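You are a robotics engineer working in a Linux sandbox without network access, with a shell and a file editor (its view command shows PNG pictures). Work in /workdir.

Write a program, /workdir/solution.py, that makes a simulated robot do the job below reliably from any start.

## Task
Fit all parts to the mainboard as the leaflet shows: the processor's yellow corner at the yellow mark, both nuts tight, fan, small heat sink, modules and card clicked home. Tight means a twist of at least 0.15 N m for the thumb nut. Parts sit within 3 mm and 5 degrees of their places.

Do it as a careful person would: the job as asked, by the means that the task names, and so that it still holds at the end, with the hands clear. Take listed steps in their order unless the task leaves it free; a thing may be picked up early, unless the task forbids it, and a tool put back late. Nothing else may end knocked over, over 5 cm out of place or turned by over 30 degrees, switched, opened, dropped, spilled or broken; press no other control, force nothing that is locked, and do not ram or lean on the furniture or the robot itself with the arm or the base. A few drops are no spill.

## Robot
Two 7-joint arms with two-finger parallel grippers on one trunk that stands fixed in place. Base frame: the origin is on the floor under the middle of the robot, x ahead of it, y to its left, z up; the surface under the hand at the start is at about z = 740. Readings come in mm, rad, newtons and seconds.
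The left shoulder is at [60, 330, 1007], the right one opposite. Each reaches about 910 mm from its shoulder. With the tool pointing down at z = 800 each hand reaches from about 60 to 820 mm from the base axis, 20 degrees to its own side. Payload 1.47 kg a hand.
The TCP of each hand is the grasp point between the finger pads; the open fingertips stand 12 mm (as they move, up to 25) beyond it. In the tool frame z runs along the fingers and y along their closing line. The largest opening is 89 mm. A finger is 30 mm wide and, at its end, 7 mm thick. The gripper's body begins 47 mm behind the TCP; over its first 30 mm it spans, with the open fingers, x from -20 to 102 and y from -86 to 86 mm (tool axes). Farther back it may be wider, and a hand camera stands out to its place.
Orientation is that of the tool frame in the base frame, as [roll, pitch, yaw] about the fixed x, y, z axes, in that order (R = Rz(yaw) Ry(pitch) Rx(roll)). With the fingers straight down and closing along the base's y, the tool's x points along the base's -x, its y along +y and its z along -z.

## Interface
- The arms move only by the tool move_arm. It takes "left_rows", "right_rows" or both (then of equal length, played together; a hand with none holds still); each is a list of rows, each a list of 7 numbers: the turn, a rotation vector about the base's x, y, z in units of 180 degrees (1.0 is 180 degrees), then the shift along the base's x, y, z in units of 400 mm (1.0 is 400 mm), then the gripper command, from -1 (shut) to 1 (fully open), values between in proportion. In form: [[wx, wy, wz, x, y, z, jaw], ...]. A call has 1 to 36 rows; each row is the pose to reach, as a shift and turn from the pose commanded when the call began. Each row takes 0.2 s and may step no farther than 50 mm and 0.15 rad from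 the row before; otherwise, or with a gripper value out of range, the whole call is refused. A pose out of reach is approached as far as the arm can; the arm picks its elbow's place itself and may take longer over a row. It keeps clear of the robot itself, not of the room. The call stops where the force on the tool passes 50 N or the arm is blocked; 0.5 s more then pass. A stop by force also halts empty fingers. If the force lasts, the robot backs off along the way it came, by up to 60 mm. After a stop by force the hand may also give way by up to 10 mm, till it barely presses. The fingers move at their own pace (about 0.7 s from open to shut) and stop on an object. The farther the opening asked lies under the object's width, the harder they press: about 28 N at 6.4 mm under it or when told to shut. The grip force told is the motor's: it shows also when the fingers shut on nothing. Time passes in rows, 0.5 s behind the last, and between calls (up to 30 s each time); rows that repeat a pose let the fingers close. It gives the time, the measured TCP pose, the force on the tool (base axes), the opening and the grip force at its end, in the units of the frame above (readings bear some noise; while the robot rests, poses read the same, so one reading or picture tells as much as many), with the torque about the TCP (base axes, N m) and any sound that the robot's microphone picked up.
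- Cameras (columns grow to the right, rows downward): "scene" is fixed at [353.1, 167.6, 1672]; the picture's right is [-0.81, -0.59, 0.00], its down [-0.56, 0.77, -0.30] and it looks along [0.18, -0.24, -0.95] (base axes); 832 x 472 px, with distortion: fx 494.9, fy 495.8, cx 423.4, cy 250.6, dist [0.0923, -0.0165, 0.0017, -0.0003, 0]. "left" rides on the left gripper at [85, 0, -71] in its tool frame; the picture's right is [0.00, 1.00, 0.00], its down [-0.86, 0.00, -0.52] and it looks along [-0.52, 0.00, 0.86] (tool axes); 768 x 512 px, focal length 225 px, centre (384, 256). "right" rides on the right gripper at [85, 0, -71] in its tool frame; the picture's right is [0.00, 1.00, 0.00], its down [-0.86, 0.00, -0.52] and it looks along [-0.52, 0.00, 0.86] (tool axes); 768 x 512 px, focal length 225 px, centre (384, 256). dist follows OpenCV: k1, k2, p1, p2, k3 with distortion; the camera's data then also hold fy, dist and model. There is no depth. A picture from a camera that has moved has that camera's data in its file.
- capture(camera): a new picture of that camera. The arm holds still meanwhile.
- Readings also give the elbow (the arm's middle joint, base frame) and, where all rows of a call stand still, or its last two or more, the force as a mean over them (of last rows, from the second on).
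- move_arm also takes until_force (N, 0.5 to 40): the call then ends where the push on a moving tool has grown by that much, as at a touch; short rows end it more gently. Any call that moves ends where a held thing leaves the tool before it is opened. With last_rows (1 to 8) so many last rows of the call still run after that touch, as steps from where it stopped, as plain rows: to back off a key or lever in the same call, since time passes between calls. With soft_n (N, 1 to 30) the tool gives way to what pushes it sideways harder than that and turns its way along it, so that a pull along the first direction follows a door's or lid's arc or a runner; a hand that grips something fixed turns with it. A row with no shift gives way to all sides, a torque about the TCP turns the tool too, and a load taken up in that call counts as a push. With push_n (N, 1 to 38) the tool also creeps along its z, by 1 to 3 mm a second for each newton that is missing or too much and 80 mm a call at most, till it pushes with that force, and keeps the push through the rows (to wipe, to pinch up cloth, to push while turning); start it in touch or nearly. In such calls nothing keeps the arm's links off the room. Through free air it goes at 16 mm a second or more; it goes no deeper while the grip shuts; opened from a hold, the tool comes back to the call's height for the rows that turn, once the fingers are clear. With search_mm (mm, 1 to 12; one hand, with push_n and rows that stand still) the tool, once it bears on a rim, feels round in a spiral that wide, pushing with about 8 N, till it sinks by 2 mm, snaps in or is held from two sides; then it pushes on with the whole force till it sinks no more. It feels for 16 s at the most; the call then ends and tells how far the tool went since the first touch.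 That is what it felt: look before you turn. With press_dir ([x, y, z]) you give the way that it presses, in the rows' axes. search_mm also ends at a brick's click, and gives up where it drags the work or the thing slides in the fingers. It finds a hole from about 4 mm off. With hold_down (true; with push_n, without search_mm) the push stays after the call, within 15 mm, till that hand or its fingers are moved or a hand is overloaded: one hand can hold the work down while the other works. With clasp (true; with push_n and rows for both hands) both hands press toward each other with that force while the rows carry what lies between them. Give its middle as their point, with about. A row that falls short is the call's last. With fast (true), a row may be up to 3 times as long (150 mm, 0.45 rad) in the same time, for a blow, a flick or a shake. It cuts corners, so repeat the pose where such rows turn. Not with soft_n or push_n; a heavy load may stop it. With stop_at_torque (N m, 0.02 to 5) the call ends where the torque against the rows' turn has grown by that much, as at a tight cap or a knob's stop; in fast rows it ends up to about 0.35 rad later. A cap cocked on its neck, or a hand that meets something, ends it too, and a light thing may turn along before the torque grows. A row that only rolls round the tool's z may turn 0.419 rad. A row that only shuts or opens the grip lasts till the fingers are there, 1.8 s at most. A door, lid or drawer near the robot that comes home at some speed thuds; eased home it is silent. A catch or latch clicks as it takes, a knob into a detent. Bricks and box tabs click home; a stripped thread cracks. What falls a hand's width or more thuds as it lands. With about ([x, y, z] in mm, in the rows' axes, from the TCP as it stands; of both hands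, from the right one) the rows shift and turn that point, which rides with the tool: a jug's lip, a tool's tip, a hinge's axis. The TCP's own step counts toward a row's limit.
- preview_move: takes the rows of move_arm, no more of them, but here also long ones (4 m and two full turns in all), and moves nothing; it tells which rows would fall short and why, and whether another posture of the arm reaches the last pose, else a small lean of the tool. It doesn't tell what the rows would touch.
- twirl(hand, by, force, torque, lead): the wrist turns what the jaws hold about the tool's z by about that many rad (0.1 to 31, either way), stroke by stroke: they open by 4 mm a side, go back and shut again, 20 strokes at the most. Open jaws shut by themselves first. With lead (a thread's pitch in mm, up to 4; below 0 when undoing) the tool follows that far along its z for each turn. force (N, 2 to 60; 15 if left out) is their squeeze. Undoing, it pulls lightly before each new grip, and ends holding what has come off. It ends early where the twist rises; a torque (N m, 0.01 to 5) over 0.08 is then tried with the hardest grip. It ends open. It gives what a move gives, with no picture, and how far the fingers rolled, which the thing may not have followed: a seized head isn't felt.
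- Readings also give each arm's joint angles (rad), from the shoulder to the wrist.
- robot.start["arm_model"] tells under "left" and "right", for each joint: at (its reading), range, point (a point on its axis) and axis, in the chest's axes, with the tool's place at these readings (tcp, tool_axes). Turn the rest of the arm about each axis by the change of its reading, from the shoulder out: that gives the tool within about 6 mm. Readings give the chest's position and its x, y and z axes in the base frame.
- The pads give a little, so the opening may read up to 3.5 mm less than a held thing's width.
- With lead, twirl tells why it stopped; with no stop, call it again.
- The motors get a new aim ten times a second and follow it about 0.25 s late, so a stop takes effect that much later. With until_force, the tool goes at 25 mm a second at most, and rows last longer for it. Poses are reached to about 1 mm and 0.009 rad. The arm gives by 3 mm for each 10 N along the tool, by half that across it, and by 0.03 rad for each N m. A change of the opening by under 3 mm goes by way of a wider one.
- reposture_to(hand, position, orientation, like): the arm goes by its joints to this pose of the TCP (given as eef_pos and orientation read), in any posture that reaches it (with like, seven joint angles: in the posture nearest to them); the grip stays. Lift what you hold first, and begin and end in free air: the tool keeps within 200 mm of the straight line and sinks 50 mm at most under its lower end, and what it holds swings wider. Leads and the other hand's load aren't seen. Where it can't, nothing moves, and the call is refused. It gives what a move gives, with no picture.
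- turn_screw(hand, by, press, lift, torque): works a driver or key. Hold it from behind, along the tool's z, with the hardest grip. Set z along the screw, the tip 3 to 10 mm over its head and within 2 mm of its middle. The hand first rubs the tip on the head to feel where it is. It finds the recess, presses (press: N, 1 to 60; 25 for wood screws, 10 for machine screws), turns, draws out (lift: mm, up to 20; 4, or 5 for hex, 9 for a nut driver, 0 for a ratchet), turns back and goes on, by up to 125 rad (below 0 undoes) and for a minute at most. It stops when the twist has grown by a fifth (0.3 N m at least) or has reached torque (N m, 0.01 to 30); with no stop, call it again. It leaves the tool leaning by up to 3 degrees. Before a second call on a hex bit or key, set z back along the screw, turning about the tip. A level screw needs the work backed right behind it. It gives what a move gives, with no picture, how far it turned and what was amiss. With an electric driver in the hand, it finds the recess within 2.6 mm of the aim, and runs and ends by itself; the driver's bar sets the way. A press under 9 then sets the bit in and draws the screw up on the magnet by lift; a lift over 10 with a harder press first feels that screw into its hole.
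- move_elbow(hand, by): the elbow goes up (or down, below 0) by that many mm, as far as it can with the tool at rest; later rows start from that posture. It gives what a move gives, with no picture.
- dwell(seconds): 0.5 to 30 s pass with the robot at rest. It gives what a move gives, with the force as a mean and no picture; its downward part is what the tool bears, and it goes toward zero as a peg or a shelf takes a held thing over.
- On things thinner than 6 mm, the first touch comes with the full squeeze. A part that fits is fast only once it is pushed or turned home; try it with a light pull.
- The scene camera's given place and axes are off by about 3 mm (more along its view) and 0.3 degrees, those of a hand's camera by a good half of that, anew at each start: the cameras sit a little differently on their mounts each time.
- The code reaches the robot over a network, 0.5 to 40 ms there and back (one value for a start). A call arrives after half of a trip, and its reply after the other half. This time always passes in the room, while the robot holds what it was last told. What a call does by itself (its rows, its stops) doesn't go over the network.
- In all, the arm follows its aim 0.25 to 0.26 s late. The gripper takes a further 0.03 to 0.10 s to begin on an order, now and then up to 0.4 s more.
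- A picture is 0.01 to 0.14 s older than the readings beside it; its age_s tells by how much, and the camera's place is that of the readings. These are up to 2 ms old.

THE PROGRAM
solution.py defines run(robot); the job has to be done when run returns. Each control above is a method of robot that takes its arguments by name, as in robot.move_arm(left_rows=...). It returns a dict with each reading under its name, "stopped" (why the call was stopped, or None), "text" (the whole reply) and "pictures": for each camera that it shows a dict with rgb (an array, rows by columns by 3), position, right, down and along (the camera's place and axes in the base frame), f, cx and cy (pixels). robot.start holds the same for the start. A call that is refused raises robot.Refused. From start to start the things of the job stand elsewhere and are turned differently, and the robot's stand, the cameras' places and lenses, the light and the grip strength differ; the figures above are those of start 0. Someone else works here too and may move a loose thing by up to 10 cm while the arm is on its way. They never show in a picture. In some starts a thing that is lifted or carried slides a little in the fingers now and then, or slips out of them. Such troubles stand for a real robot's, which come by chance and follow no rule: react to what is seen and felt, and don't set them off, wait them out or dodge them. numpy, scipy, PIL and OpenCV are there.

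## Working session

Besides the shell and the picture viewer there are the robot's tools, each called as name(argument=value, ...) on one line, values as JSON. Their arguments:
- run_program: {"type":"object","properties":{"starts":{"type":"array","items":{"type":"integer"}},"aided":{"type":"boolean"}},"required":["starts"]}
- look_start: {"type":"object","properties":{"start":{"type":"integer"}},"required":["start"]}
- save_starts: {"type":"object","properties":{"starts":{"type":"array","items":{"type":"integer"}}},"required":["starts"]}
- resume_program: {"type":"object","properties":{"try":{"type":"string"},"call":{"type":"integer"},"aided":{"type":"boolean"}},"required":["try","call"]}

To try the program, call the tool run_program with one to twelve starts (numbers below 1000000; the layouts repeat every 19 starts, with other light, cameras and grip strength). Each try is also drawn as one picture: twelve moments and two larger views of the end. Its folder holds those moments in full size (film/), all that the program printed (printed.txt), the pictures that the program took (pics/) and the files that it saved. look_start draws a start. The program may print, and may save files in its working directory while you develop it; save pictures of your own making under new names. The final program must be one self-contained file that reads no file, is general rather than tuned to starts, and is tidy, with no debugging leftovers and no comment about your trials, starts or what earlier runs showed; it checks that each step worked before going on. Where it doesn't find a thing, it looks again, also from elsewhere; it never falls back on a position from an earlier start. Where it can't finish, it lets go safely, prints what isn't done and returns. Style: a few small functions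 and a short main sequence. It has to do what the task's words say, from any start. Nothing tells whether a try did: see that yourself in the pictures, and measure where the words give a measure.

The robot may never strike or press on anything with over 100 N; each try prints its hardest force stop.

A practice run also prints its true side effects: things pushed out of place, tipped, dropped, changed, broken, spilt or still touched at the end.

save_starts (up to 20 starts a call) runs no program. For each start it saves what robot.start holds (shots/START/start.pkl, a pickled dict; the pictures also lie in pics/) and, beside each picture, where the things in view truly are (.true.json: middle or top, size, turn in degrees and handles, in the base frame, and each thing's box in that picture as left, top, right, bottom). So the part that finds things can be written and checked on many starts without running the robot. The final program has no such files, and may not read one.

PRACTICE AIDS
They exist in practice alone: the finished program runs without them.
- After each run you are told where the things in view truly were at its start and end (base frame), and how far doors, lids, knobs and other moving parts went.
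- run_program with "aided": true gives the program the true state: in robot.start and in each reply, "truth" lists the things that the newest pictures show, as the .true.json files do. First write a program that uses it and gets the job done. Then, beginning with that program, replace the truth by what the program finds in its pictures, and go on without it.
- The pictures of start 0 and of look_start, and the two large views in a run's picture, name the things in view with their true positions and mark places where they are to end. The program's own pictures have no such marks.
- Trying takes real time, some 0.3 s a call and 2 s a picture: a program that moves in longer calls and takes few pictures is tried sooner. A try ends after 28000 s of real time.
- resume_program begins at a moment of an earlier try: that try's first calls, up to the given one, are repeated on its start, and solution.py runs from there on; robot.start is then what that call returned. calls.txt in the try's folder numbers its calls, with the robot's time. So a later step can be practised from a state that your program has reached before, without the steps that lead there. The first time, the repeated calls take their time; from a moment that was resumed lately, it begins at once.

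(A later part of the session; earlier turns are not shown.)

```bash
cd /workdir; ls; ls src dev; wc -l src/*.py; cat dev/build.sh; cat src/a_head.py src/b_shape.py
```

```text
__pycache__
dev
pics
runs
shots
solution.py
src
start0
dev:
ba.py
build.sh
drops.py
drun.sh
dtest.py
geo.py
layouts.pkl
lib0.py
lib1.py
measure.py
mont.py
off.py
prof.py
res.sh
slippy.py
trace.py

src:
a_head.py
b_shape.py
c_kit.py
d_fit.py
e_search.py
e_tumble.py
f_arm.py
g_bench.py
h_plan.py
i_job.py
   70 src/a_head.py
  106 src/b_shape.py
  124 src/c_kit.py
  164 src/d_fit.py
   83 src/e_search.py
  116 src/e_tumble.py
  171 src/f_arm.py
  139 src/g_bench.py
  106 src/h_plan.py
  283 src/i_job.py
 1362 total
#!/bin/sh
cd /workdir; cat src/*.py dev/trace.py $1 > solution.py; python3 -m py_compile solution.py && wc -l solution.py
"""Assembles the mainboard kit in the order of its leaflet.

Every thing is described by a few convex solids.  The hand cameras find a thing
by matching its top view, then by fitting its edges.  Each part is picked up,
measured in the fingers, pressed home by force and checked before the next.
Lengths are in mm, angles in degrees unless said otherwise.
"""
import collections
import dataclasses
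import functools
import itertools
import math

import cv2
import numpy as np
from scipy.spatial.transform import Rotation

TABLE_Z = 740.0


class Trouble(Exception):
    """A step did not work."""


class Lost(Trouble):
    """A part is not where it was thought to be."""


# ---------------------------------------------------------------- poses

def pose(x=0.0, y=0.0, z=0.0, yaw=0.0, pitch=0.0, roll=0.0):
    frame = np.eye(4)
    frame[:3, :3] = Rotation.from_euler("xyz", [roll, pitch, yaw], degrees=True).as_matrix()
    frame[:3, 3] = x, y, z
    return frame


def nudge(step):
    """The pose of a small shift (3 values) and rotation vector (3 values)."""
    frame = np.eye(4)
    frame[:3, :3] = cv2.Rodrigues(np.radians(step[3:6]))[0]
    frame[:3, 3] = step[:3]
    return frame


def gap(a, b):
    """Shift and rotation vector from pose a to pose b, in a's axes."""
    between = inv(a) @ b
    return np.r_[between[:3, 3], Rotation.from_matrix(between[:3, :3]).as_rotvec(degrees=True)]


def moved(frame, points):
    return np.asarray(points, float) @ frame[:3, :3].T + frame[:3, 3]


def raised(frame, height):
    return pose(z=height) @ frame


def yaw_of(frame):
    return math.degrees(math.atan2(-frame[0, 1], frame[1, 1]))


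def unit(vectors):
    return vectors / np.maximum(np.linalg.norm(vectors, axis=-1, keepdims=True), 1e-9)


inv, norm = np.linalg.inv, np.linalg.norm


# ---------------------------------------------------------------- shapes

GREY, WHITE, STEEL, ALLOY = (165, 165, 160), (220, 212, 190), (205, 203, 197), (140, 138, 133)
DARK, BLACK, PITCH = (64, 64, 63), (48, 47, 47), (30, 32, 31)
GREEN, YELLOW, BROWN = (52, 100, 58), (232, 188, 50), (100, 62, 40)
BRASS, GOLD = (120, 90, 36), (185, 142, 52)
RED, ORANGE = (175, 48, 42), (228, 122, 60)
BLUE, SKY, NAVY = (42, 70, 132), (52, 88, 160), (42, 58, 108)


def prism(outline, low, high, colour, top=None):
    """A convex outline (anticlockwise) drawn out along z."""
    outline = np.array(outline, float)
    n = len(outline)
    corners = np.vstack([np.c_[outline, np.full(n, low)], np.c_[outline, np.full(n, high)]])
    sides = unit(np.roll(outline, -1, 0) - outline)
    normals = np.vstack([np.c_[sides[:, 1], -sides[:, 0], np.zeros(n)], [0, 0, -1], [0, 0, 1]])
    ring = [(i, (i + 1) % n) for i in range(n)]
    edges = ring + [(i + n, j + n) for i, j in ring] + [(i, i + n) for i in range(n)]
    return corners, normals, np.array(edges), [colour] * (n + 1) + [top or colour]


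def box(x, y, half_x, half_y, low, high, colour, bevel=0.0):
    signs = [(1, -1), (1, 1), (-1, 1), (-1, -1)]
    outline = [(x + a * half_x, y + b * half_y) for a, b in signs]
    if bevel:
        outline = [(x + a * (half_x - bevel * cut), y + b * (half_y - bevel * (1 - cut)))
                   for a, b in signs for cut in ((1, 0) if a * b < 0 else (0, 1))]
    return prism(outline, low, high, colour)


def disc(x, y, radius, low, high, colour, sides=12, top=None):
    angles = np.arange(sides) * 2 * np.pi / sides
    radius *= 3 / (1 + 2 * math.cos(math.pi / sides))
    return prism(np.c_[x + radius * np.cos(angles), y + radius * np.sin(angles)], low, high, colour, top)


class Shape:
    """Coloured convex solids in a thing's own frame, whose origin is under its middle."""

    def __init__(self, solids):
        corners, normals, edges, colours = zip(*solids)
        self.solids = list(solids)
        self.corners = np.vstack(corners)
        self.normals = np.vstack(normals)
        self.offsets = np.hstack([(c @ n.T).max(0) for c, n in zip(corners, normals)])
        firsts = np.cumsum([0] + [len(c) for c in corners])
        self.edges = np.vstack([e + first for e, first in zip(edges, firsts)])
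        counts = [len(n) for n in normals]
        self.first_face = np.cumsum([0] + counts[:-1])
        self.owner = np.repeat(np.arange(len(counts)), counts)
        self.colours = np.vstack(colours).astype(float)
        self.low, self.high = self.corners.min(0), self.corners.max(0)
        self.middle = (self.low + self.high) / 2
        self.dots = np.vstack([np.linspace(a, b, int(norm(b - a) / 7) + 2)[:-1]
                               for a, b in self.corners[self.edges]] + [self.corners])

    def distance(self, points, enough):
        """How far the nearest of the points is from the solids, up to `enough`; below 0 if inside."""
        points = points[((points > self.low - enough) & (points < self.high + enough)).all(1)]
        if not len(points):
            return enough
        return min(enough, np.maximum.reduceat(points @ self.normals.T - self.offsets, self.first_face, 1).min())

    def cast(self, frame, origin, rays):
        """Range and number of the face that each ray meets first."""
        origin, rays = moved(inv(frame), origin), rays @ frame[:3, :3]
        ranges, faces = np.full(len(rays), np.inf), np.zeros(len(rays), int)
        walls = (np.array([self.low, self.high])[:, None] - origin) / (rays + 1e-12)
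        near = np.flatnonzero(walls.min(0).max(1) <= walls.max(0).min(1))
        for some in np.array_split(near, len(near) // 2000 + 1):
            slope = (rays[some] @ self.normals.T + 1e-9).astype(np.float32)
            reach = (self.offsets - self.normals @ origin).astype(np.float32) / slope
            enter = np.where(slope < 0, reach, -np.inf)
            first = np.maximum.reduceat(enter, self.first_face, 1)
            last = np.minimum.reduceat(np.where(slope > 0, reach, np.inf), self.first_face, 1)
            first[(first > last) | (first < 0)] = np.inf
            ranges[some] = first.min(1)
            faces[some] = np.where(self.owner == first.argmin(1)[:, None], enter, -np.inf).argmax(1)
        return ranges, faces


def clearance(shape, frame, scene):
    """The least distance, up to 5, from a placed shape to a scene; below 0 if they overlap."""
    least = 5.0
    for other, other_frame in scene:
        between = inv(other_frame) @ frame
        least = other.distance(moved(between, shape.dots), least)
        if least >= 0:
            least = shape.distance(moved(inv(between), other.dots), least)
        if least < 0:
            break
    return least


def render(scene, origin, rays):
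    """Range and colour along rays through a scene, a list of (shape, pose)."""
    ranges, colours = np.full(len(rays), np.inf), np.tile(np.array(GREY, float), (len(rays), 1))
    for shape, frame in scene:
        new_ranges, faces = shape.cast(frame, origin, rays)
        nearer = new_ranges < ranges
        shaded = shape.colours * (0.55 + 0.45 * np.clip(shape.normals @ frame[2, :3], 0, 1))[:, None]
        ranges[nearer], colours[nearer] = new_ranges[nearer], shaded[faces[nearer]]
    return ranges, colours
```

```bash
cd /workdir; cat src/c_kit.py src/d_fit.py
```

```text
# ---------------------------------------------------------------- the kit

def triangle(x, y, leg, height):
    return prism([(x, y), (x + leg, y), (x, y + leg)], height - 0.5, height, YELLOW)


def both(values=(1,)):
    return [sign * value for value in values for sign in (-1, 1)]


def guides(x, y, half, leg, wall, high, colour):
    """Four angled guides at the corners of a square on the board."""
    return [box(x + a * (half - along / 2), y + b * (half - across / 2), along / 2, across / 2, 15.5, high, colour)
            for a in both() for b in both() for along, across in ((leg, wall), (wall, leg))]


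BOARD = Shape(
    [box(0, 0, 89.4, 89.4, 0, 7.6, STEEL, 2), box(0, 0, 85, 85, 9.1, 15.5, GREEN, 1),
     box(0, 18, 26, 26, 15.5, 20, WHITE), triangle(-37.1, -19.1, 14.3, 15.7),
     box(-66, -15, 11, 11, 15.5, 17, DARK), box(62, -20, 9, 6.2, 15.5, 17, DARK),
     box(0, 72, 36.1, 4.25, 15.5, 26, BROWN), box(-68, 58, 12.8, 4.4, 15.5, 27, PITCH),
     box(68, 58, 15, 6.5, 15.5, 26, WHITE)]
    + [box(0, y, 70, 3.9, 15.5, 23.6, PITCH) for y in (-43, -67)]
    + [box(x, y, 1.5, 3.9, 23.6, 32, PITCH) for x in both([68.5]) for y in (-43, -67)]
    + [box(x, y, 1.8, 2.2, 15.5, 36, WHITE) for x in both([72]) for y in (-43, -67)]
    + guides(0, 18, 23.5, 13, 2.8, 27.2, WHITE) + guides(-66, -15, 15.5, 7.6, 2, 21.8, PITCH)
    + [disc(x, y, 3.1, 15.5, 26.5, PITCH, 6, STEEL)
       for x, y in [(x, 53) for x in range(-30, 31, 10)] + [(-75.5, 26), (-75.5, 36), (76, 6), (76, 16), (76, 26)]]
    + [disc(x, y, 2.8, 15.5, 16.5, STEEL, 8) for x in both([79]) for y in both([79])]
    + [disc(x, 18, 4, 15.5, 28.5, BRASS, 6) for x in both([50])]
    + [disc(x, 18, 2.5, 28.5, 45, STEEL, 6) for x in both([50])])
PARTS_HOLDER = Shape(
    [box(0, 0, 50, 78, 0, 8, BLACK, 3), box(-24, -44, 13, 13, 8, 18, BLACK),
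     box(-26, 8, 13.5, 4.9, 8, 17, BLACK), box(0, 54, 15.5, 6.5, 8, 17, BLACK)]
    + [disc(30, y, 1.9, 8, 18, BLACK, 4) for y in (-6, -52)])
CARD_HOLDER = Shape(
    [box(0, 0, 50, 78, 0, 8, BLACK, 3), box(35, 0, 4, 36, 8, 17, BLACK)]
    + [box(x, 0, 3.9, 70, 8, 15, BLACK) for x in (-35, 0)])
PROCESSOR = Shape(
    [box(0, 0, 20, 20, 2, 4, GREEN), box(0, 0, 18, 18, 0, 2, GOLD), triangle(-19.6, -19.6, 13.2, 4.2),
     prism([(15.8, -15.8), (15.8, 15.8), (-15.8, 15.8), (-15.8, -7.9), (-7.9, -15.8)], 4, 6.85, STEEL)])
LARGE_SINK = Shape(
    [box(0, 0, 26, 26, 0, 7, ALLOY), box(0, 0, 25, 25.8, 7, 7.1, DARK), box(0, 0, 58.2, 7.2, 4.6, 5.9, BLACK, 1)]
    + [box(x, 0, 0.5, 26, 7, 25.6, ALLOY) for x in np.linspace(-25.5, 25.5, 13)])
NUT = Shape([disc(0, 0, 10.8, 22.7, 32.5, DARK), disc(0, 0, 4.6, 3, 22.7, GOLD, 8), disc(0, 0, 6.2, 0, 3, GOLD, 8)])
FAN = Shape([box(0, 0, 25, 25, 0, 15, BLACK, 2), disc(0, 0, 10.9, 14, 15.1, YELLOW)])
SMALL_SINK = Shape([box(0, 0, 13, 13, 0, 3, SKY), box(0, 0, 13, 13, 3, 18, BLUE)])
FLASH = Shape([box(0, 0, 13.6, 3.5, 12, 38, ORANGE), box(0, 0, 12, 3, 0, 12, BLACK),
               box(0, 0, 11.4, 3.6, 18, 32, WHITE)])
CELL = Shape([disc(0, 0, 10, -1.5, 1.5, STEEL, 16)])
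CARD = Shape([box(0, 0, 45.8, 0.8, 12.5, 58.5, NAVY), box(0, 0, 33, 0.8, 0, 12.5, GOLD),
              box(0, -3.1, 13, 2.3, 21, 44.3, BRASS)])
MEMORY = Shape([box(0, 0, 61.6, 3, 9.7, 32.2, RED), box(0, 0, 66.5, 0.8, 6, 30.5, GREEN), box(0, 0, 66.5, 0.8, 0, 6, GOLD),
                box(-31, -2.8, 24, 0.3, 13, 30, WHITE)])


@dataclasses.dataclass(eq=False)
class Thing:
    """Something of the job.  Its place is kept relative to its base: a holder, a hand or the board."""
    name: str
    shape: Shape
    base: object = None
    place: np.ndarray = None
    period: int = 360       # it looks and fits the same after this turn
    ribs: float = 0         # pitch of a pattern along x that can mislead a fit

    @property
    def frame(self):
        return self.place if self.base is None else self.base.frame @ self.place

    @property
    def known(self):
        return self.place is not None and getattr(self.base, "known", True)

    def alike(self, frame):
        """The poses that cannot be told from this one."""
        return [frame @ pose(yaw=turn) for turn in range(0, 360, self.period)]

    def put(self, frame, base=None):
        self.base, self.place = base, frame if base is None else inv(base.frame) @ frame


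@dataclasses.dataclass(eq=False)
class Part(Thing):
    seat: np.ndarray = None   # its pose on the board
    pinches: tuple = ()       # closing axes, middle and half sizes of the blocks that the fingers can grip
    fastening: str = "click"
    push: float = 4           # the force that brings it home, N
    entry: float = 12         # height over the seat where it may first touch the board
    release: float = 0        # height over the seat where the hand has to let go of it
    slotted: bool = False     # whether it stands in a long slot
    home: tuple = None

    def __post_init__(self):
        self.home = self.base, self.place


def kit():
    """The board, the holders, and the parts in the order of the leaflet."""
    board, rack, stand = Thing("mainboard", BOARD), Thing("parts holder", PARTS_HOLDER), Thing("card holder", CARD_HOLDER)
    parts = [Part("processor", PROCESSOR, rack, pose(-24, -44, 18), seat=pose(0, 18, 20), fastening="press", push=10,
                  release=8.4, pinches=(("xy", (0, 0, 3), (20, 20, 1)), ("z", (0, 0, 3.4), (14, 14, 3.4)))),
             Part("large heat sink", LARGE_SINK, period=180, ribs=4.25, seat=pose(0, 18, 26.8), fastening="rest", entry=16,
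                  pinches=(("y", (0, 0, 13), (26, 26, 12.6)), ("x", (0, 0, 16.6), (26, 26, 9))))]
    parts += [Part(f"{which} thumb nut", NUT, rack, pose(30, y, 8), period=30, seat=pose(x, 18, 32.7), fastening="screw",
                   entry=14, release=4.9, pinches=(("y", (0, 0, 27.6), (1, 10.8, 4.9)), ("y", (0, 0, 13), (1, 4.6, 9)),
                                                   ("z", (0, 0, 16.25), (4, 4, 16.25))))
              for which, y, x in (("first", -6, 50), ("second", -52, -50))]
    parts += [Part("fan", FAN, period=90, seat=pose(0, 18, 51.5), push=10, entry=8,
                   pinches=(("y", (0, 0, 7.5), (23, 25, 7.5)), ("z", (0, 0, 7.5), (24, 24, 7.5)))),
              Part("small heat sink", SMALL_SINK, period=90, seat=pose(-66, -15, 16.8), push=10, entry=6,
                   pinches=(("y", (0, 0, 9), (13, 13, 9)), ("z", (0, 0, 9), (13, 13, 9)))),
              Part("flash module", FLASH, rack, pose(0, 54, 8), seat=pose(68, 58, 17), push=15,
                   pinches=(("y", (0, 0, 25), (13.6, 3.5, 13)), ("x", (0, 0, 25), (13.6, 3.5, 13)),
                            ("z", (0, 0, 19), (12, 3, 19)))),
              Part("clock cell", CELL, rack, pose(-26, 8, 18, roll=90), period=45, seat=pose(-68, 58, 26.6, roll=90),
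                   fastening="rest", release=0.6, pinches=(("z", (0, 0, 0), (7, 7, 1.5)), ("y", (0, 0, 0), (1, 10, 1.5)))),
              Part("video card", CARD, stand, pose(35, 0, 8, 90, 0, 2), seat=pose(0, 72, 16.8), push=21, slotted=True,
                   pinches=(("y", (0, -2.3, 32.6), (13, 3.1, 11.6)), ("y", (0, 0, 35.5), (45, 0.8, 23)),
                            ("z", (0, 0, 29.25), (33, 0.8, 29.25))))]
    parts += [Part(f"{which} memory module", MEMORY, stand, pose(x, 0, 8, 90, 0, 2), seat=pose(0, y, 17), push=21, entry=16, slotted=True,
                   pinches=(("y", (0, 0, 21), (61, 3.2, 11.2)), ("z", (0, 0, 16.1), (61, 0.8, 16.1))))
              for which, x, y in (("first", 0, -43), ("second", -35, -67))]
    return board, [rack, stand], parts
# ---------------------------------------------------------------- seeing

OPPONENT = np.array([[1 / 3, 1 / 3, 1 / 3], [1, -1, 0], [0.5, 0.5, -1]])
CLAW = (255, 0, 255)


def fingertip(width):
    """How far the fingertips stand beyond the TCP at an opening."""
    return 55 * math.sqrt(1 - ((width - 18) / 110) ** 2) - 30


@functools.cache
def hand_shape(width):
    """Fingers, links, body and camera in the tool frame."""
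    tip, half = fingertip(width), width / 2
    solids = [box(7, 0, 30, 50, -77, -45, CLAW), box(0, 0, 50, 55, -220, -77, CLAW),
              box(84, 0, 22, 30, -110, -47, CLAW)]
    finger = [(0, 0), (7, 0), (13, -30), (0, -37)]
    link = [(13, -30), (42, -58), (42, -90), (10, -90), (3, -37)]
    for side, outline in itertools.product((1, -1), (finger, link)):
        outline = [(side * (half + y), tip + z) for y, z in outline][::-side]
        corners, normals, edges, colour = prism(outline, -15.5, 15.5, CLAW)
        solids.append((corners[:, [2, 0, 1]], normals[:, [2, 0, 1]], edges, colour))
    return Shape(solids)


class View:
    """One picture of a hand camera, with the camera's pose and the hand that hides part of it."""

    def __init__(self, picture, arm):
        self.image = (picture["rgb"] * arm.gain).astype(np.float32)
        self.hand, self.camera = arm.frame, arm.frame @ arm.mount
        self.focal, self.centre = picture["f"], np.array([picture["cx"], picture["cy"]]) - 0.5
        self.hidden = [(hand_shape(round(arm.width)), arm.frame)]

    def clear(self):
        """For each block of 4 x 4 pixels, whether the hand leaves it free."""
        pixels = grid_over(np.array([(2, 2), self.image.shape[1::-1]]), 4)
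        ranges = render(self.hidden, self.camera[:3, 3], self.rays(pixels.reshape(-1, 2)))[0]
        return np.isinf(ranges).reshape(pixels.shape[:2])

    def project(self, points, camera=None):
        local = moved(inv(self.camera if camera is None else camera), points)
        return self.focal * local[..., :2] / np.maximum(local[..., 2:], 1.0) + self.centre

    def rays(self, pixels):
        flat = (pixels - self.centre) / self.focal
        return unit(np.c_[flat, np.ones(len(flat))]) @ self.camera[:3, :3].T

    def inside(self, pixels):
        return ((pixels > 6) & (pixels < np.array(self.image.shape[1::-1]) - 7)).all(-1)

    def sample(self, pixels):
        return cv2.remap(self.image, pixels.astype(np.float32), None, cv2.INTER_LINEAR)

    def colours(self, points):
        """The colours at a table of points in the room, and which of the points are in sight."""
        pixels = self.project(points)
        seen = self.inside(pixels)
        seen[seen] = self.clear[tuple(pixels[seen].T.astype(int) // 4)]
        return self.sample(pixels), seen


def rarity(kinds):
    """Weights that let a few samples of one kind count beside many of another."""
    _, group, counts = np.unique(np.round(kinds), axis=0, return_inverse=True, return_counts=True)
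    return (counts[group] + 4.0) ** -0.5


def visible_edges(shape, frame, view, others, limit=500):
    """Points on the shape's edges where the view should show a clear change of colour."""
    ends = shape.corners[shape.edges]
    seen = view.project(moved(frame, ends))
    lengths = np.minimum(norm(seen[:, 1] - seen[:, 0], axis=1), 600)
    counts = np.round(lengths / max(3.0, lengths.sum() / (6 * limit))).astype(int)
    edge = np.repeat(np.arange(len(ends)), counts)
    share = (np.arange(len(edge)) - np.repeat(np.cumsum(counts) - counts, counts) + 0.5) / counts[edge]
    points = ends[edge, 0] + share[:, None] * (ends[edge, 1] - ends[edge, 0])
    placed = moved(frame, points)
    pixels = view.project(placed)
    across = unit(seen[edge, 1] - seen[edge, 0]) @ [[0, 1], [-1, 0]]
    scene, eye = [(shape, frame)] + others + view.hidden, view.camera[:3, 3]
    keep = view.inside(pixels)
    keep[keep] = render(scene, eye, view.rays(pixels[keep]))[0] > norm(placed[keep] - eye, axis=1) - 0.4
    points, pixels, across, edge = points[keep], pixels[keep], across[keep], edge[keep]
    a, b, c, d = (render(scene, eye, view.rays(pixels + s * across))[1] for s in (-1.6, -0.2, 0.2, 1.6))
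    change, wide = (c - b) @ OPPONENT.T, (d - a) @ OPPONENT.T
    keep = (norm(change, axis=1) > 22) & (norm(wide - change, axis=1) < 0.5 * norm(change, axis=1))
    keep &= (a[:, 1] > 0) & (d[:, 1] > 0)
    kinds = np.c_[change / 30, abs(unit(ends[edge, 1] - ends[edge, 0]))][keep]
    return points[keep], across[keep], change[keep], rarity(kinds)


def edge_evidence(view, pixels, across, change, reach):
    """How strongly each expected change shows, at each half pixel along `across`."""
    steps = np.arange(-reach - 1, reach + 1.1, 0.5)
    line = pixels[:, None] + steps[:, None] * across[:, None]
    along = across[:, None] @ [[0, 1], [-1, 0]]
    profile = sum(view.sample(line + s * along) for s in (-1, 0, 1)) @ OPPONENT.T / 3
    slope = profile[:, 4:] - profile[:, :-4] + profile[:, 3:-1] - profile[:, 1:-3]
    evidence = np.maximum((slope * unit(change)[:, None]).sum(2), 0)
    evidence *= (evidence / (norm(slope, axis=2) + 1e-6)) ** 2
    return evidence / np.maximum(8, 0.18 * norm(change, axis=1))[:, None]


def edge_peaks(evidence, reach):
    """For each half pixel, the offset and strength (up to 1) of the edge that is nearest to it."""
    before, top, after = evidence[:, :-2], evidence[:, 1:-1], evidence[:, 2:]
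    steps = np.arange(-reach + 0.5, reach, 0.5)
    offsets = steps + 0.25 * (after - before) / np.maximum(2 * top - before - after, 1e-6)
    strength = np.minimum(top / 4, 1) * ((top >= before) & (top > after) & (top > 1))
    nearest = (strength[:, None] / (1 + np.square(steps - steps[:, None]) / 2)).argmax(2)
    return np.take_along_axis(offsets, nearest, 1), np.take_along_axis(strength, nearest, 1)


def settle(predict, edges, views, slack, reach):
    """The small step that lays predict(step) on the pictures' edges, and the share that it meets."""
    slack, start = np.array(slack, float), predict(np.zeros(len(slack)))
    offsets, strength = edge_peaks(np.vstack([edge_evidence(view, p, e[1], e[2], reach)
                                              for view, p, e in zip(views, start, edges)]), reach)
    start, across = np.vstack(start), np.vstack([e[1] for e in edges])
    weights, rows = np.hstack([e[3] for e in edges]), np.arange(len(start))
    slopes = np.array([((np.vstack(predict(d)) - start) * across).sum(1) / 0.05
                       for d in 0.05 * np.eye(len(slack))]).T

    def misses(steps):
        shifts = steps @ slopes.T
        cells = np.clip(np.round(2 * (shifts + reach) - 1).astype(int), 0, offsets.shape[1] - 1)
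        return offsets[rows, cells] - shifts, strength[rows, cells]

    steps, dice = np.zeros((1, len(slack))), np.random.default_rng(0)
    spread = np.minimum(slack, reach / np.maximum(abs(slopes).max(0), 1e-6))
    scans = np.vstack([share * np.diag(spread) for share in np.linspace(-1, 1, 41)])
    for blur in (2.0, 1.4, 1.0) if reach > 3 else ():
        scatter = spread * dice.normal(0, 0.4, (600, len(slack)))
        steps = np.vstack([steps, steps[0] + scans, dice.choice(steps, len(scatter)) + scatter])
        miss, strong = misses(steps)
        merit = strong / (1 + np.square(miss / blur)) @ weights / weights.sum()
        steps, spread = steps[np.argsort(0.02 * np.square(steps / slack).sum(1) - merit)[:25]], spread / 2.5
    step = steps[0]
    for scale in np.geomspace(1.5, 0.4, 8):
        miss, strong = misses(step)
        weight = weights / weights.mean() * (strong > 0) / (1 + np.square(miss / scale)) ** 2
        stiffness = slopes.T @ (slopes * weight[:, None]) + np.diag(2 / np.square(slack))
        step = np.linalg.solve(stiffness, slopes.T @ (weight * (miss + slopes @ step)))
    return step, ((strong > 0) & (abs(miss) < 1)) @ weights / weights.sum()


ON_TABLE = (8, 8, 0.001, 0.001, 0.001, 8)


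def fit(shape, frame, views, others=(), slack=ON_TABLE, reaches=(14, 10, 2.5)):
    """The shape's pose refined on the views, and the share of its edges that they confirm."""
    score = 0.0
    for reach in reaches:
        edges = [visible_edges(shape, frame, view, list(others)) for view in views]
        used = [(view, e) for view, e in zip(views, edges) if len(e[0]) >= 8]
        if not used:
            return frame, 0.0
        step, score = settle(lambda s: [v.project(moved(frame @ nudge(s), e[0])) for v, e in used],
                             [e for _, e in used], [v for v, _ in used], slack, reach)
        frame = frame @ nudge(step)
    return frame, score
```

```bash
cd /workdir; cat src/e_search.py src/e_tumble.py src/f_arm.py
```

```text
TABLE_AREA = np.array([[330.0, -440.0], [920.0, 440.0]])


def tones(colours):
    """Colours as brightness and hue, scaled so that 1 is a clear difference."""
    parts = colours @ OPPONENT.T.astype(np.float32)
    level, hue = parts[..., :1] + 30, parts[..., 1:]
    return np.concatenate([2 * np.log(level), 5 * hue / (level + norm(hue, axis=-1, keepdims=True))], -1)


def match(a, b):
    return np.exp(-0.7 * np.square(a - b).sum(-1))


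def grid_over(area, step):
    return np.stack(np.meshgrid(*(np.arange(a, b, step) for a, b in area.T), indexing="ij"), -1)


def lifted(points, height):
    return np.concatenate([points, np.full((*points.shape[:-1], 1), height)], -1)


def table_gain(view):
    """The factors that bring the bare table in a picture to its plain grey."""
    colours, seen = view.colours(lifted(grid_over(np.array([[420, -220], [780, 220]]), 6), TABLE_Z))
    colours = colours[seen & (np.ptp(colours, axis=-1) < 0.25 * colours.mean(-1))]
    bright = np.argsort(colours.sum(1))[len(colours) // 2:len(colours) * 9 // 10]
    return GREY / np.median(colours[bright], 0)


def candidates(group, views, area, period=360, count=4, step=3.0):
    """The poses on the table where a group of shapes, seen from above, best matches the views."""
    corners = np.vstack([moved(frame, shape.corners) for shape, frame in group])[:, :2]
    extent = np.array([corners.min(0) - 7, corners.max(0) + 7])
    spots = grid_over(extent, math.sqrt(np.ptp(extent, axis=0).prod() / 600)).reshape(-1, 2)
    ranges, colours = render(group, np.array([0, 0, 1e4]), unit(lifted(spots, -1e4)))
    heights = np.round(np.maximum(1e4 - ranges, 0) / 4) * 4
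    exposed = (heights - heights[:, None] < 8 + 0.8 * norm(spots - spots[:, None], axis=-1)).all(1)
    spots, heights, colours = spots[exposed], heights[exposed], colours[exposed]
    kinds, kind = np.unique(np.c_[heights, colours], axis=0, return_inverse=True)
    grid, pad = grid_over(area, step), int(norm(spots, axis=1).max() / step) + 2
    fields = []
    for height in np.unique(heights):
        pictured, seen = zip(*(view.colours(lifted(grid, TABLE_Z + height)) for view in views))
        pictured, seen = tones(np.array(pictured)), np.array(seen)
        for colour in kinds[kinds[:, 0] == height, 1:]:
            field = ((match(pictured, tones(colour)) * seen).sum(0) + 0.1) / (seen.sum(0) + 0.5)
            fields.append(np.pad(field.astype(np.float32), pad))
    yaws, weights = np.arange(0, period, min(10, 200 // pad)), rarity(colours)
    inner = (colours != GREY).any(1).astype(int)
    weights = (weights / np.bincount(inner, weights)[inner]).tolist()
    scores = np.zeros((len(yaws), 2, *grid.shape[:2]), np.float32)
    for score, yaw in zip(scores, yaws):
        cells = np.round(spots @ pose(yaw=yaw)[:2, :2].T / step).astype(int) + pad
        for (i, j), k, half, weight in zip(cells, kind, inner, weights):
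            score[half] += weight * fields[k][i:i + grid.shape[0], j:j + grid.shape[1]]
    scores = scores[:, 0] * scores[:, 1] ** 2
    found = []
    for _ in range(count):
        turn, i, j = np.unravel_index(scores.argmax(), scores.shape)
        found.append((pose(*grid[i, j], TABLE_Z, yaws[turn]), float(scores[turn, i, j])))
        alike = abs((yaws - yaws[turn] + period / 2) % period - period / 2) < 50
        scores[alike[:, None, None] & (norm(grid - grid[i, j], axis=-1) < 10 + pad)] = 0
    return found


def likeness(shape, frame, views, others=()):
    """How well the colours in the views agree with the shape, where it should be in sight."""
    total = worth = 0.0
    for view in views:
        corners = view.project(moved(frame, shape.corners))
        extent = np.clip([corners.min(0), corners.max(0) + 1], 0, view.image.shape[1::-1])
        pixels = grid_over(extent, max(1, math.sqrt(np.ptp(extent, axis=0).prod() / 1500))).reshape(-1, 2)
        eye, rays = view.camera[:3, 3], view.rays(pixels)
        ranges, colours = render([(shape, frame)], eye, rays)
        front = view.inside(pixels) & (ranges < render(list(others) + view.hidden, eye, rays)[0])
        if front.sum() > 10:
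            agree = match(tones(view.sample(pixels[None, front])[0]), tones(colours[front]))
            weights = rarity(colours[front])
            total, worth = total + agree @ weights, worth + weights.sum()
    return total / (worth + 1)


# ---------------------------------------------------------------- finding what has fallen

TURNS = Rotation.create_group("O").as_matrix()
GRAIN = {BLUE: 1, SKY: 0}   # colours that are told apart by how grainy they are


@functools.cache
def skin(shape):
    """Points spread over the outside of a shape, about its middle; and their faces."""
    dice, points, faces = np.random.default_rng(0), [], []
    for eye in 1e3 * unit(dice.normal(size=(200, 3))):
        rays = unit(shape.middle + dice.uniform(-0.5, 0.5, (400, 3)) * np.ptp(shape.corners) - eye)
        ranges, face = shape.cast(np.eye(4), eye, rays)
        hit = np.isfinite(ranges)
        points, faces = points + [eye + rays[hit] * ranges[hit, None]], faces + [face[hit]]
    order = dice.permutation(sum(map(len, faces)))
    return (np.vstack(points) - shape.middle)[order].astype(np.float32), np.hstack(faces)[order]


def usualness(image, plain):
    """How well a scene, rendered at half size and then lit like the picture, explains each pixel."""
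    small, lit = cv2.pyrDown(image), plain.copy()
    for colour in (GREY, GREEN, BLACK, WHITE):
        here = (plain == colour).all(-1)
        trust = np.zeros(here.shape, np.float32)
        for _ in range(4):
            trust[here] = match(tones(small[here]), tones(lit[here])) ** 2 + 1e-3
            lit[here] = cv2.blur(trust[..., None] * small, (21, 21))[here] / cv2.blur(trust, (21, 21))[here, None]
    seen, lit = tones(image), tones(lit).repeat(2, 0).repeat(2, 1)
    errors = np.min([np.square(seen - np.roll(lit, shift, (0, 1))) @ np.ones(3, np.float32)
                     for shift in itertools.product((-2, 0, 2), repeat=2)], 0)
    return 0.8 * np.exp(-12 * errors) + 0.6 * np.exp(-0.7 * errors)


class Witness:
    """For each pixel of a view: how much better each colour of a shape explains it than the known scene does."""

    def __init__(self, view, scene, shape):
        self.view, self.shape, size = view, shape, np.array(view.image.shape[:2]) // 2
        eye, rays = view.camera[:3, 3], view.rays(2 * np.indices(size)[::-1].reshape(2, -1).T + 0.5)
        ranges, plain = render(scene + view.hidden, eye, rays)
        self.spots = eye + rays * np.minimum(ranges, (TABLE_Z - eye[2]) / np.minimum(rays[:, 2], -0.01))[:, None]
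        self.ranges, plain = ranges.reshape(size), plain.reshape(*size, 3).astype(np.float32)
        self.free = cv2.erode((plain[..., 1] > 0).astype(np.uint8), np.ones((5, 5)), borderValue=0)
        seen = tones(view.image)
        grain = cv2.blur(abs(cv2.Laplacian(cv2.GaussianBlur(seen[..., 0], (0, 0), 0.8), -1)), (3, 3))
        grain = 1 - np.exp(-np.square(grain / 0.05))
        palette, self.kinds = np.unique(shape.colours, axis=0, return_inverse=True)
        likely = [match(seen, tones(0.85 * colour)) * (1 - 0.7 * abs(grain - GRAIN.get(tuple(colour), grain)))
                  for colour in palette]
        self.fields = np.log((np.array(likely) + 0.05) / (usualness(view.image, plain) + 0.05)).astype(np.float32)

    def odd_spots(self, area, dice):
        """Places in an area where the view shows the shape's colours but should not."""
        odds = cv2.blur(np.maximum(self.fields.max(0)[::2, ::2], 0) * self.free, (5, 5)).ravel().astype(float) ** 2
        odds = odds * ((self.spots[:, :2] > area[0]) & (self.spots[:, :2] < area[1])).all(1) + 1e-9
        return self.spots[dice.choice(len(odds), 5000, p=odds / odds.sum())]

    def support(self, turns, middles, detail):
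        """How strongly the view speaks for each of many poses of the shape."""
        points, faces = (values[:detail] for values in skin(self.shape))
        camera, normals = self.view.camera, self.shape.normals[faces].astype(np.float32)
        turns = (camera[:3, :3].T @ turns).astype(np.float32)
        local = turns @ points.T + moved(inv(camera), middles)[..., None].astype(np.float32)
        ranges = norm(local, axis=1)
        facing = np.maximum(-(turns @ normals.T * local).sum(1) / ranges, 0)
        column, row = (np.clip(self.view.focal * local[:, k] / np.maximum(local[:, 2], 1) + self.view.centre[k] + 0.5,
                               0, self.fields.shape[2 - k] - 1).astype(int) for k in (0, 1))
        coarse = row // 2, column // 2
        odds = np.where(ranges < self.ranges[coarse] + 3, self.fields[self.kinds[faces], row, column], -0.4)
        return np.where(self.free[coarse], odds * facing, -0.2 * facing).mean(1)


def tumbled(shape, witnesses, area):
    """The likeliest poses, with their merits, of a shape that may lie any way up in an area."""
    dice, corners, size = np.random.default_rng(len(witnesses)), shape.corners - shape.middle, shape.high - shape.low

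    def merits(turns, middles, detail):
        middles[:, 2] = np.maximum(middles[:, 2], TABLE_Z - (turns[:, 2] @ corners.T).min(1))
        return sum(witness.support(turns, middles, detail) for witness in witnesses) / len(witnesses)

    def scatter(count, spread):
        return Rotation.from_rotvec(dice.normal(size=(count, 3)) * spread).as_matrix()

    def best_apart(turns, middles, scores, count):
        chosen = []
        while len(chosen) < count and scores.max() > -np.inf:
            chosen.append(scores.argmax())
            offsets = (turns - turns[chosen[-1]]) * size / 2, (middles - middles[chosen[-1]])[..., None]
            scores = np.where(norm(np.concatenate(offsets, 2), axis=(1, 2)) < 10, -np.inf, scores)
        return turns[chosen], middles[chosen]

    middles = np.vstack([witness.odd_spots(area, dice) for witness in witnesses])
    count = len(middles)
    turns = scatter(count, (0, 0, 9)) @ scatter(count, dice.choice([0.02, 0.4], (count, 1))) @ dice.choice(TURNS, count)
    middles -= (turns @ dice.choice(skin(shape)[0], count)[..., None])[..., 0] * (1, 1, 0)
    middles[:, 2] -= (turns[:, 2] @ corners.T).min(1)
    scores = merits(turns, middles, 100)
    for count, detail, spreads in ((80, 150, (6, 5, 4, 3, 3)), (30, 300, (4, 3, 2, 2, 1.5)), (12, 900, (2, 1.5, 1, 1, 0.7, 0.5))):
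        turns, middles = best_apart(turns, middles, scores, count)
        flips = turns[0] @ TURNS[(abs(abs(TURNS) @ size - size) < 10).all(1)]
        turns, middles = np.vstack([turns, flips]), np.vstack([middles, middles[[0] * len(flips)]])
        for spread in spreads:
            steps = spread * np.tile(np.linspace(0, 1, 40) ** 0.7, len(turns))[:, None]
            turns = turns.repeat(40, 0) @ scatter(len(steps), 2 * steps / np.hypot(np.roll(size, 1), np.roll(size, 2)))
            middles = middles.repeat(40, 0) + steps * dice.normal(size=(len(steps), 3))
            scores = merits(turns, middles, detail)
            best = scores.reshape(-1, 40).argmax(1) + np.arange(0, len(steps), 40)
            turns, middles, scores = turns[best], middles[best], scores[best]
    scores = merits(turns, middles, 4000)
    turns, middles = best_apart(turns, middles, scores, 4)
    frames = np.tile(np.eye(4), (len(turns), 1, 1))
    frames[:, :3, :3], frames[:, :3, 3] = turns, middles - turns @ shape.middle
    return list(zip(frames, merits(turns, middles, 4000)))


# ---------------------------------------------------------------- arms

DOWN = pose(yaw=180, roll=180)
LENS = pose(85, 0, -71) @ pose(pitch=-31.15) @ pose(yaw=90)
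WRIST_LENGTH, WRIST_OFFSET, FULL_STRETCH = 247.0, 76.0, 644.0
TWIST_RANGE = (-140, 160)
TRAVEL_Z = TABLE_Z + 95


def in_axes(frames, vectors):
    """The x, y and z parts of vectors in the axes of frames."""
    return np.einsum("...ji,...j->i...", frames[..., :3, :3], vectors)


def tilt_of(hands):
    return np.degrees(np.arccos(np.clip(-hands[..., 2, 2], -1, 1)))


class Arm:
    """One arm: its readings, its moves and its camera."""

    def __init__(self, robot, name):
        self.robot, self.name, self.side = robot, name, 1 if name == "left" else -1
        self.shoulder = np.add(robot.start["chest position"], robot.start["arm_model"][name]["point"][0])
        self.mount, self.gain = LENS, np.ones(3)
        self.held, self.span, self.clicked = None, 0.0, False
        self.read(robot.start)
        self.aim, self.opening = self.frame, min(self.width, 89.0)

    def read(self, reply):
        self.frame = pose(*reply[self.name + "_eef_pos"], *np.degrees(reply[self.name + "_orientation"])[::-1])
        self.force = np.array(reply.get(self.name + "_mean force", reply[self.name + "_ft_force"]))
        self.torque = np.array(reply[self.name + "_torque"])
        self.width = reply[self.name + "_gripper_width"]
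        self.joints = reply[self.name + "_joint angles"]
        self.stopped = reply["stopped"] or ""
        self.clicked |= "snap" in str(reply.get("heard"))

    def bearing(self, frame):
        x, y = frame[:2, 3] - self.shoulder[:2]
        return math.degrees(math.atan2(y, x))

    def twist(self, hands):
        """How far the wrist is turned from its middle, where the camera is on the far side."""
        forearm = unit((hands[..., :3, 3] - self.shoulder) * (1, 1, 0)) - (0, 0, 0.6)
        x, y, _ = in_axes(hands, forearm)
        return self.side * np.degrees(np.arctan2(y, x))

    def stretch(self, hands):
        """The distance from shoulder to wrist that a pose needs."""
        x, y, z = in_axes(hands, self.shoulder - hands[..., :3, 3])
        return np.hypot(np.hypot(x, y) - WRIST_OFFSET, z + WRIST_LENGTH)

    def strain(self, hands):
        """How awkward poses are for the arm; infinite where it cannot take them."""
        stretch, twist = self.stretch(hands), self.twist(hands)
        possible = (stretch < FULL_STRETCH + 8) & (TWIST_RANGE[0] < twist) & (twist < TWIST_RANGE[1])
        return np.where(possible, np.maximum(stretch - FULL_STRETCH + 12, 0) / 2 + stretch / 200 + (twist / 130) ** 2, np.inf)

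    def upright(self, x, y, z, twist):
        """A pose with the fingers straight down."""
        return pose(x, y, z, self.bearing(pose(x, y)) + self.side * twist - 180) @ DOWN

    def within_reach(self, frame, limit=FULL_STRETCH):
        """The pose, leaned toward the shoulder about its lowest point if it is too far away."""
        tip = self.held.place if self.held else pose(z=20)
        pivot = pose(*(frame @ tip)[:3, 3], self.bearing(frame))
        for lean in np.arange(0, 45, 0.25):
            leaned = pivot @ pose(pitch=-lean) @ inv(pivot) @ frame
            if self.stretch(leaned) <= limit:
                break
        return leaned

    def route(self, start, goal, step):
        """Poses on the line between two poses, with the wrist turning the way that it can."""
        roll = self.side * (self.twist(start) - self.twist(goal))
        rest = gap(start, goal @ pose(yaw=-roll))[3:]
        shift = goal[:3, 3] - start[:3, 3]
        count = max(1, math.ceil(max(norm(shift) / step, (norm(rest[:2]) + abs(rest[2] + roll)) / 7)))
        frames = []
        for share in np.arange(1, count + 1) / count:
            frame = start @ nudge(np.r_[0, 0, 0, share * rest]) @ pose(yaw=share * roll)
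            frame[:3, 3] = start[:3, 3] + share * shift
            frames.append(frame)
        return frames

    def follow(self, frames, **options):
        """Runs through the poses; returns whether the call ran to its end."""
        rows = []
        for frame in frames[:36]:
            turn = Rotation.from_matrix(frame[:3, :3] @ self.aim[:3, :3].T).as_rotvec() / np.pi
            rows.append([*turn.tolist(), *((frame - self.aim)[:3, 3] / 400).tolist(), self.opening / 44.5 - 1])
        self.read(self.robot.move_arm(**{self.name + "_rows": rows}, **options))
        stopped, self.aim = self.stopped, frames[len(rows) - 1]
        if not stopped and norm((self.aim - self.frame)[:3, 3]) > 2 and norm(self.force) < 3:
            self.read(self.robot.dwell(seconds=0.5))
        error = gap(self.aim, self.frame)
        self.aim = self.frame if stopped or norm(error[:3]) > 3 else self.aim @ nudge(0.4 * error)
        trace(self, frames, options)
        self.check_hold(stopped)
        if stopped or len(frames) <= 36:
            return not stopped
        return norm(error) < 30 and self.follow(self.route(self.aim, frames[36], 40) + frames[37:], **options)

    def check_hold(self, stopped=""):
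        if self.held and (self.width < self.span / 2 or "left the tool" in stopped):
            part = self.release()
            self.jaws(self.span + 10)
            raise Lost(f"the {part.name} slipped out of the fingers")

    def release(self, base=None):
        part, self.held = self.held, None
        part.put(part.frame, base)
        return part

    def shift(self, x, y, z, **options):
        return self.follow([pose(x, y, z) @ self.aim], **options)

    def go(self, *goals, step=40, **options):
        """Moves in straight lines through the poses and comes to rest at the last."""
        frames = [self.aim]
        for goal in goals:
            frames += self.route(frames[-1], self.within_reach(goal), step)
        arrived = self.follow(frames[1:] + frames[-1:], **options)
        if not arrived and not options:
            raise Trouble(f"the {self.name} arm was stopped on its way")
        return arrived

    def travel(self, goal):
        """Goes up until the hand and what it holds pass over everything, across, and down to a pose."""
        if norm((goal - self.aim)[:2, 3]) < 15 and norm(gap(self.aim, goal)[3:]) < 10:
            return self.go(goal)
        corners = hand_shape(0).corners
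        if self.held:
            corners = np.vstack([corners, moved(self.held.place, self.held.shape.corners)])
        safe = TRAVEL_Z - min((corners @ frame[2, :3]).min() for frame in self.route(self.aim, goal, 40) + [self.aim])
        over = [self.within_reach(raised(frame, max(0, safe - frame[2, 3])), FULL_STRETCH - 15) for frame in (self.aim, goal)]
        self.go(*over, goal)

    def roll(self, angle, **options):
        """Turns the hand about its fingers, clockwise from behind."""
        shares = np.linspace(0, 1, int(abs(angle) / 23.2) + 2)[1:]
        return self.follow([self.aim @ pose(yaw=share * angle) for share in shares], **options)

    def unload(self, force=0.0):
        """Backs off until the hand presses down with no more than about this force."""
        for _ in range(5):
            excess = self.force - (0, 0, min(force, self.force[2]))
            if norm(excess) > 2.5:
                self.shift(*(excess * (0.08, 0.08, 0.3)))

    def jaws(self, opening):
        self.opening = min(opening, 89.0)
        self.follow([self.aim])

    def park(self):
        goal = self.upright(400, 320 * self.side, TABLE_Z + 220, np.clip(self.twist(self.aim), -90, 90))
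        if norm((goal - self.aim)[:3, 3]) > 10:
            self.travel(goal)

    def look(self):
        self.read(self.robot.dwell(seconds=0.5))
        self.check_hold()
        picture = self.robot.capture(camera=self.name)["pictures"][self.name]
        return View(picture, self)

    def look_at(self, x, y, height, twist):
        self.travel(self.within_reach(self.upright(x, y, TABLE_Z + height, twist), FULL_STRETCH - 25))
        return self.look()
```

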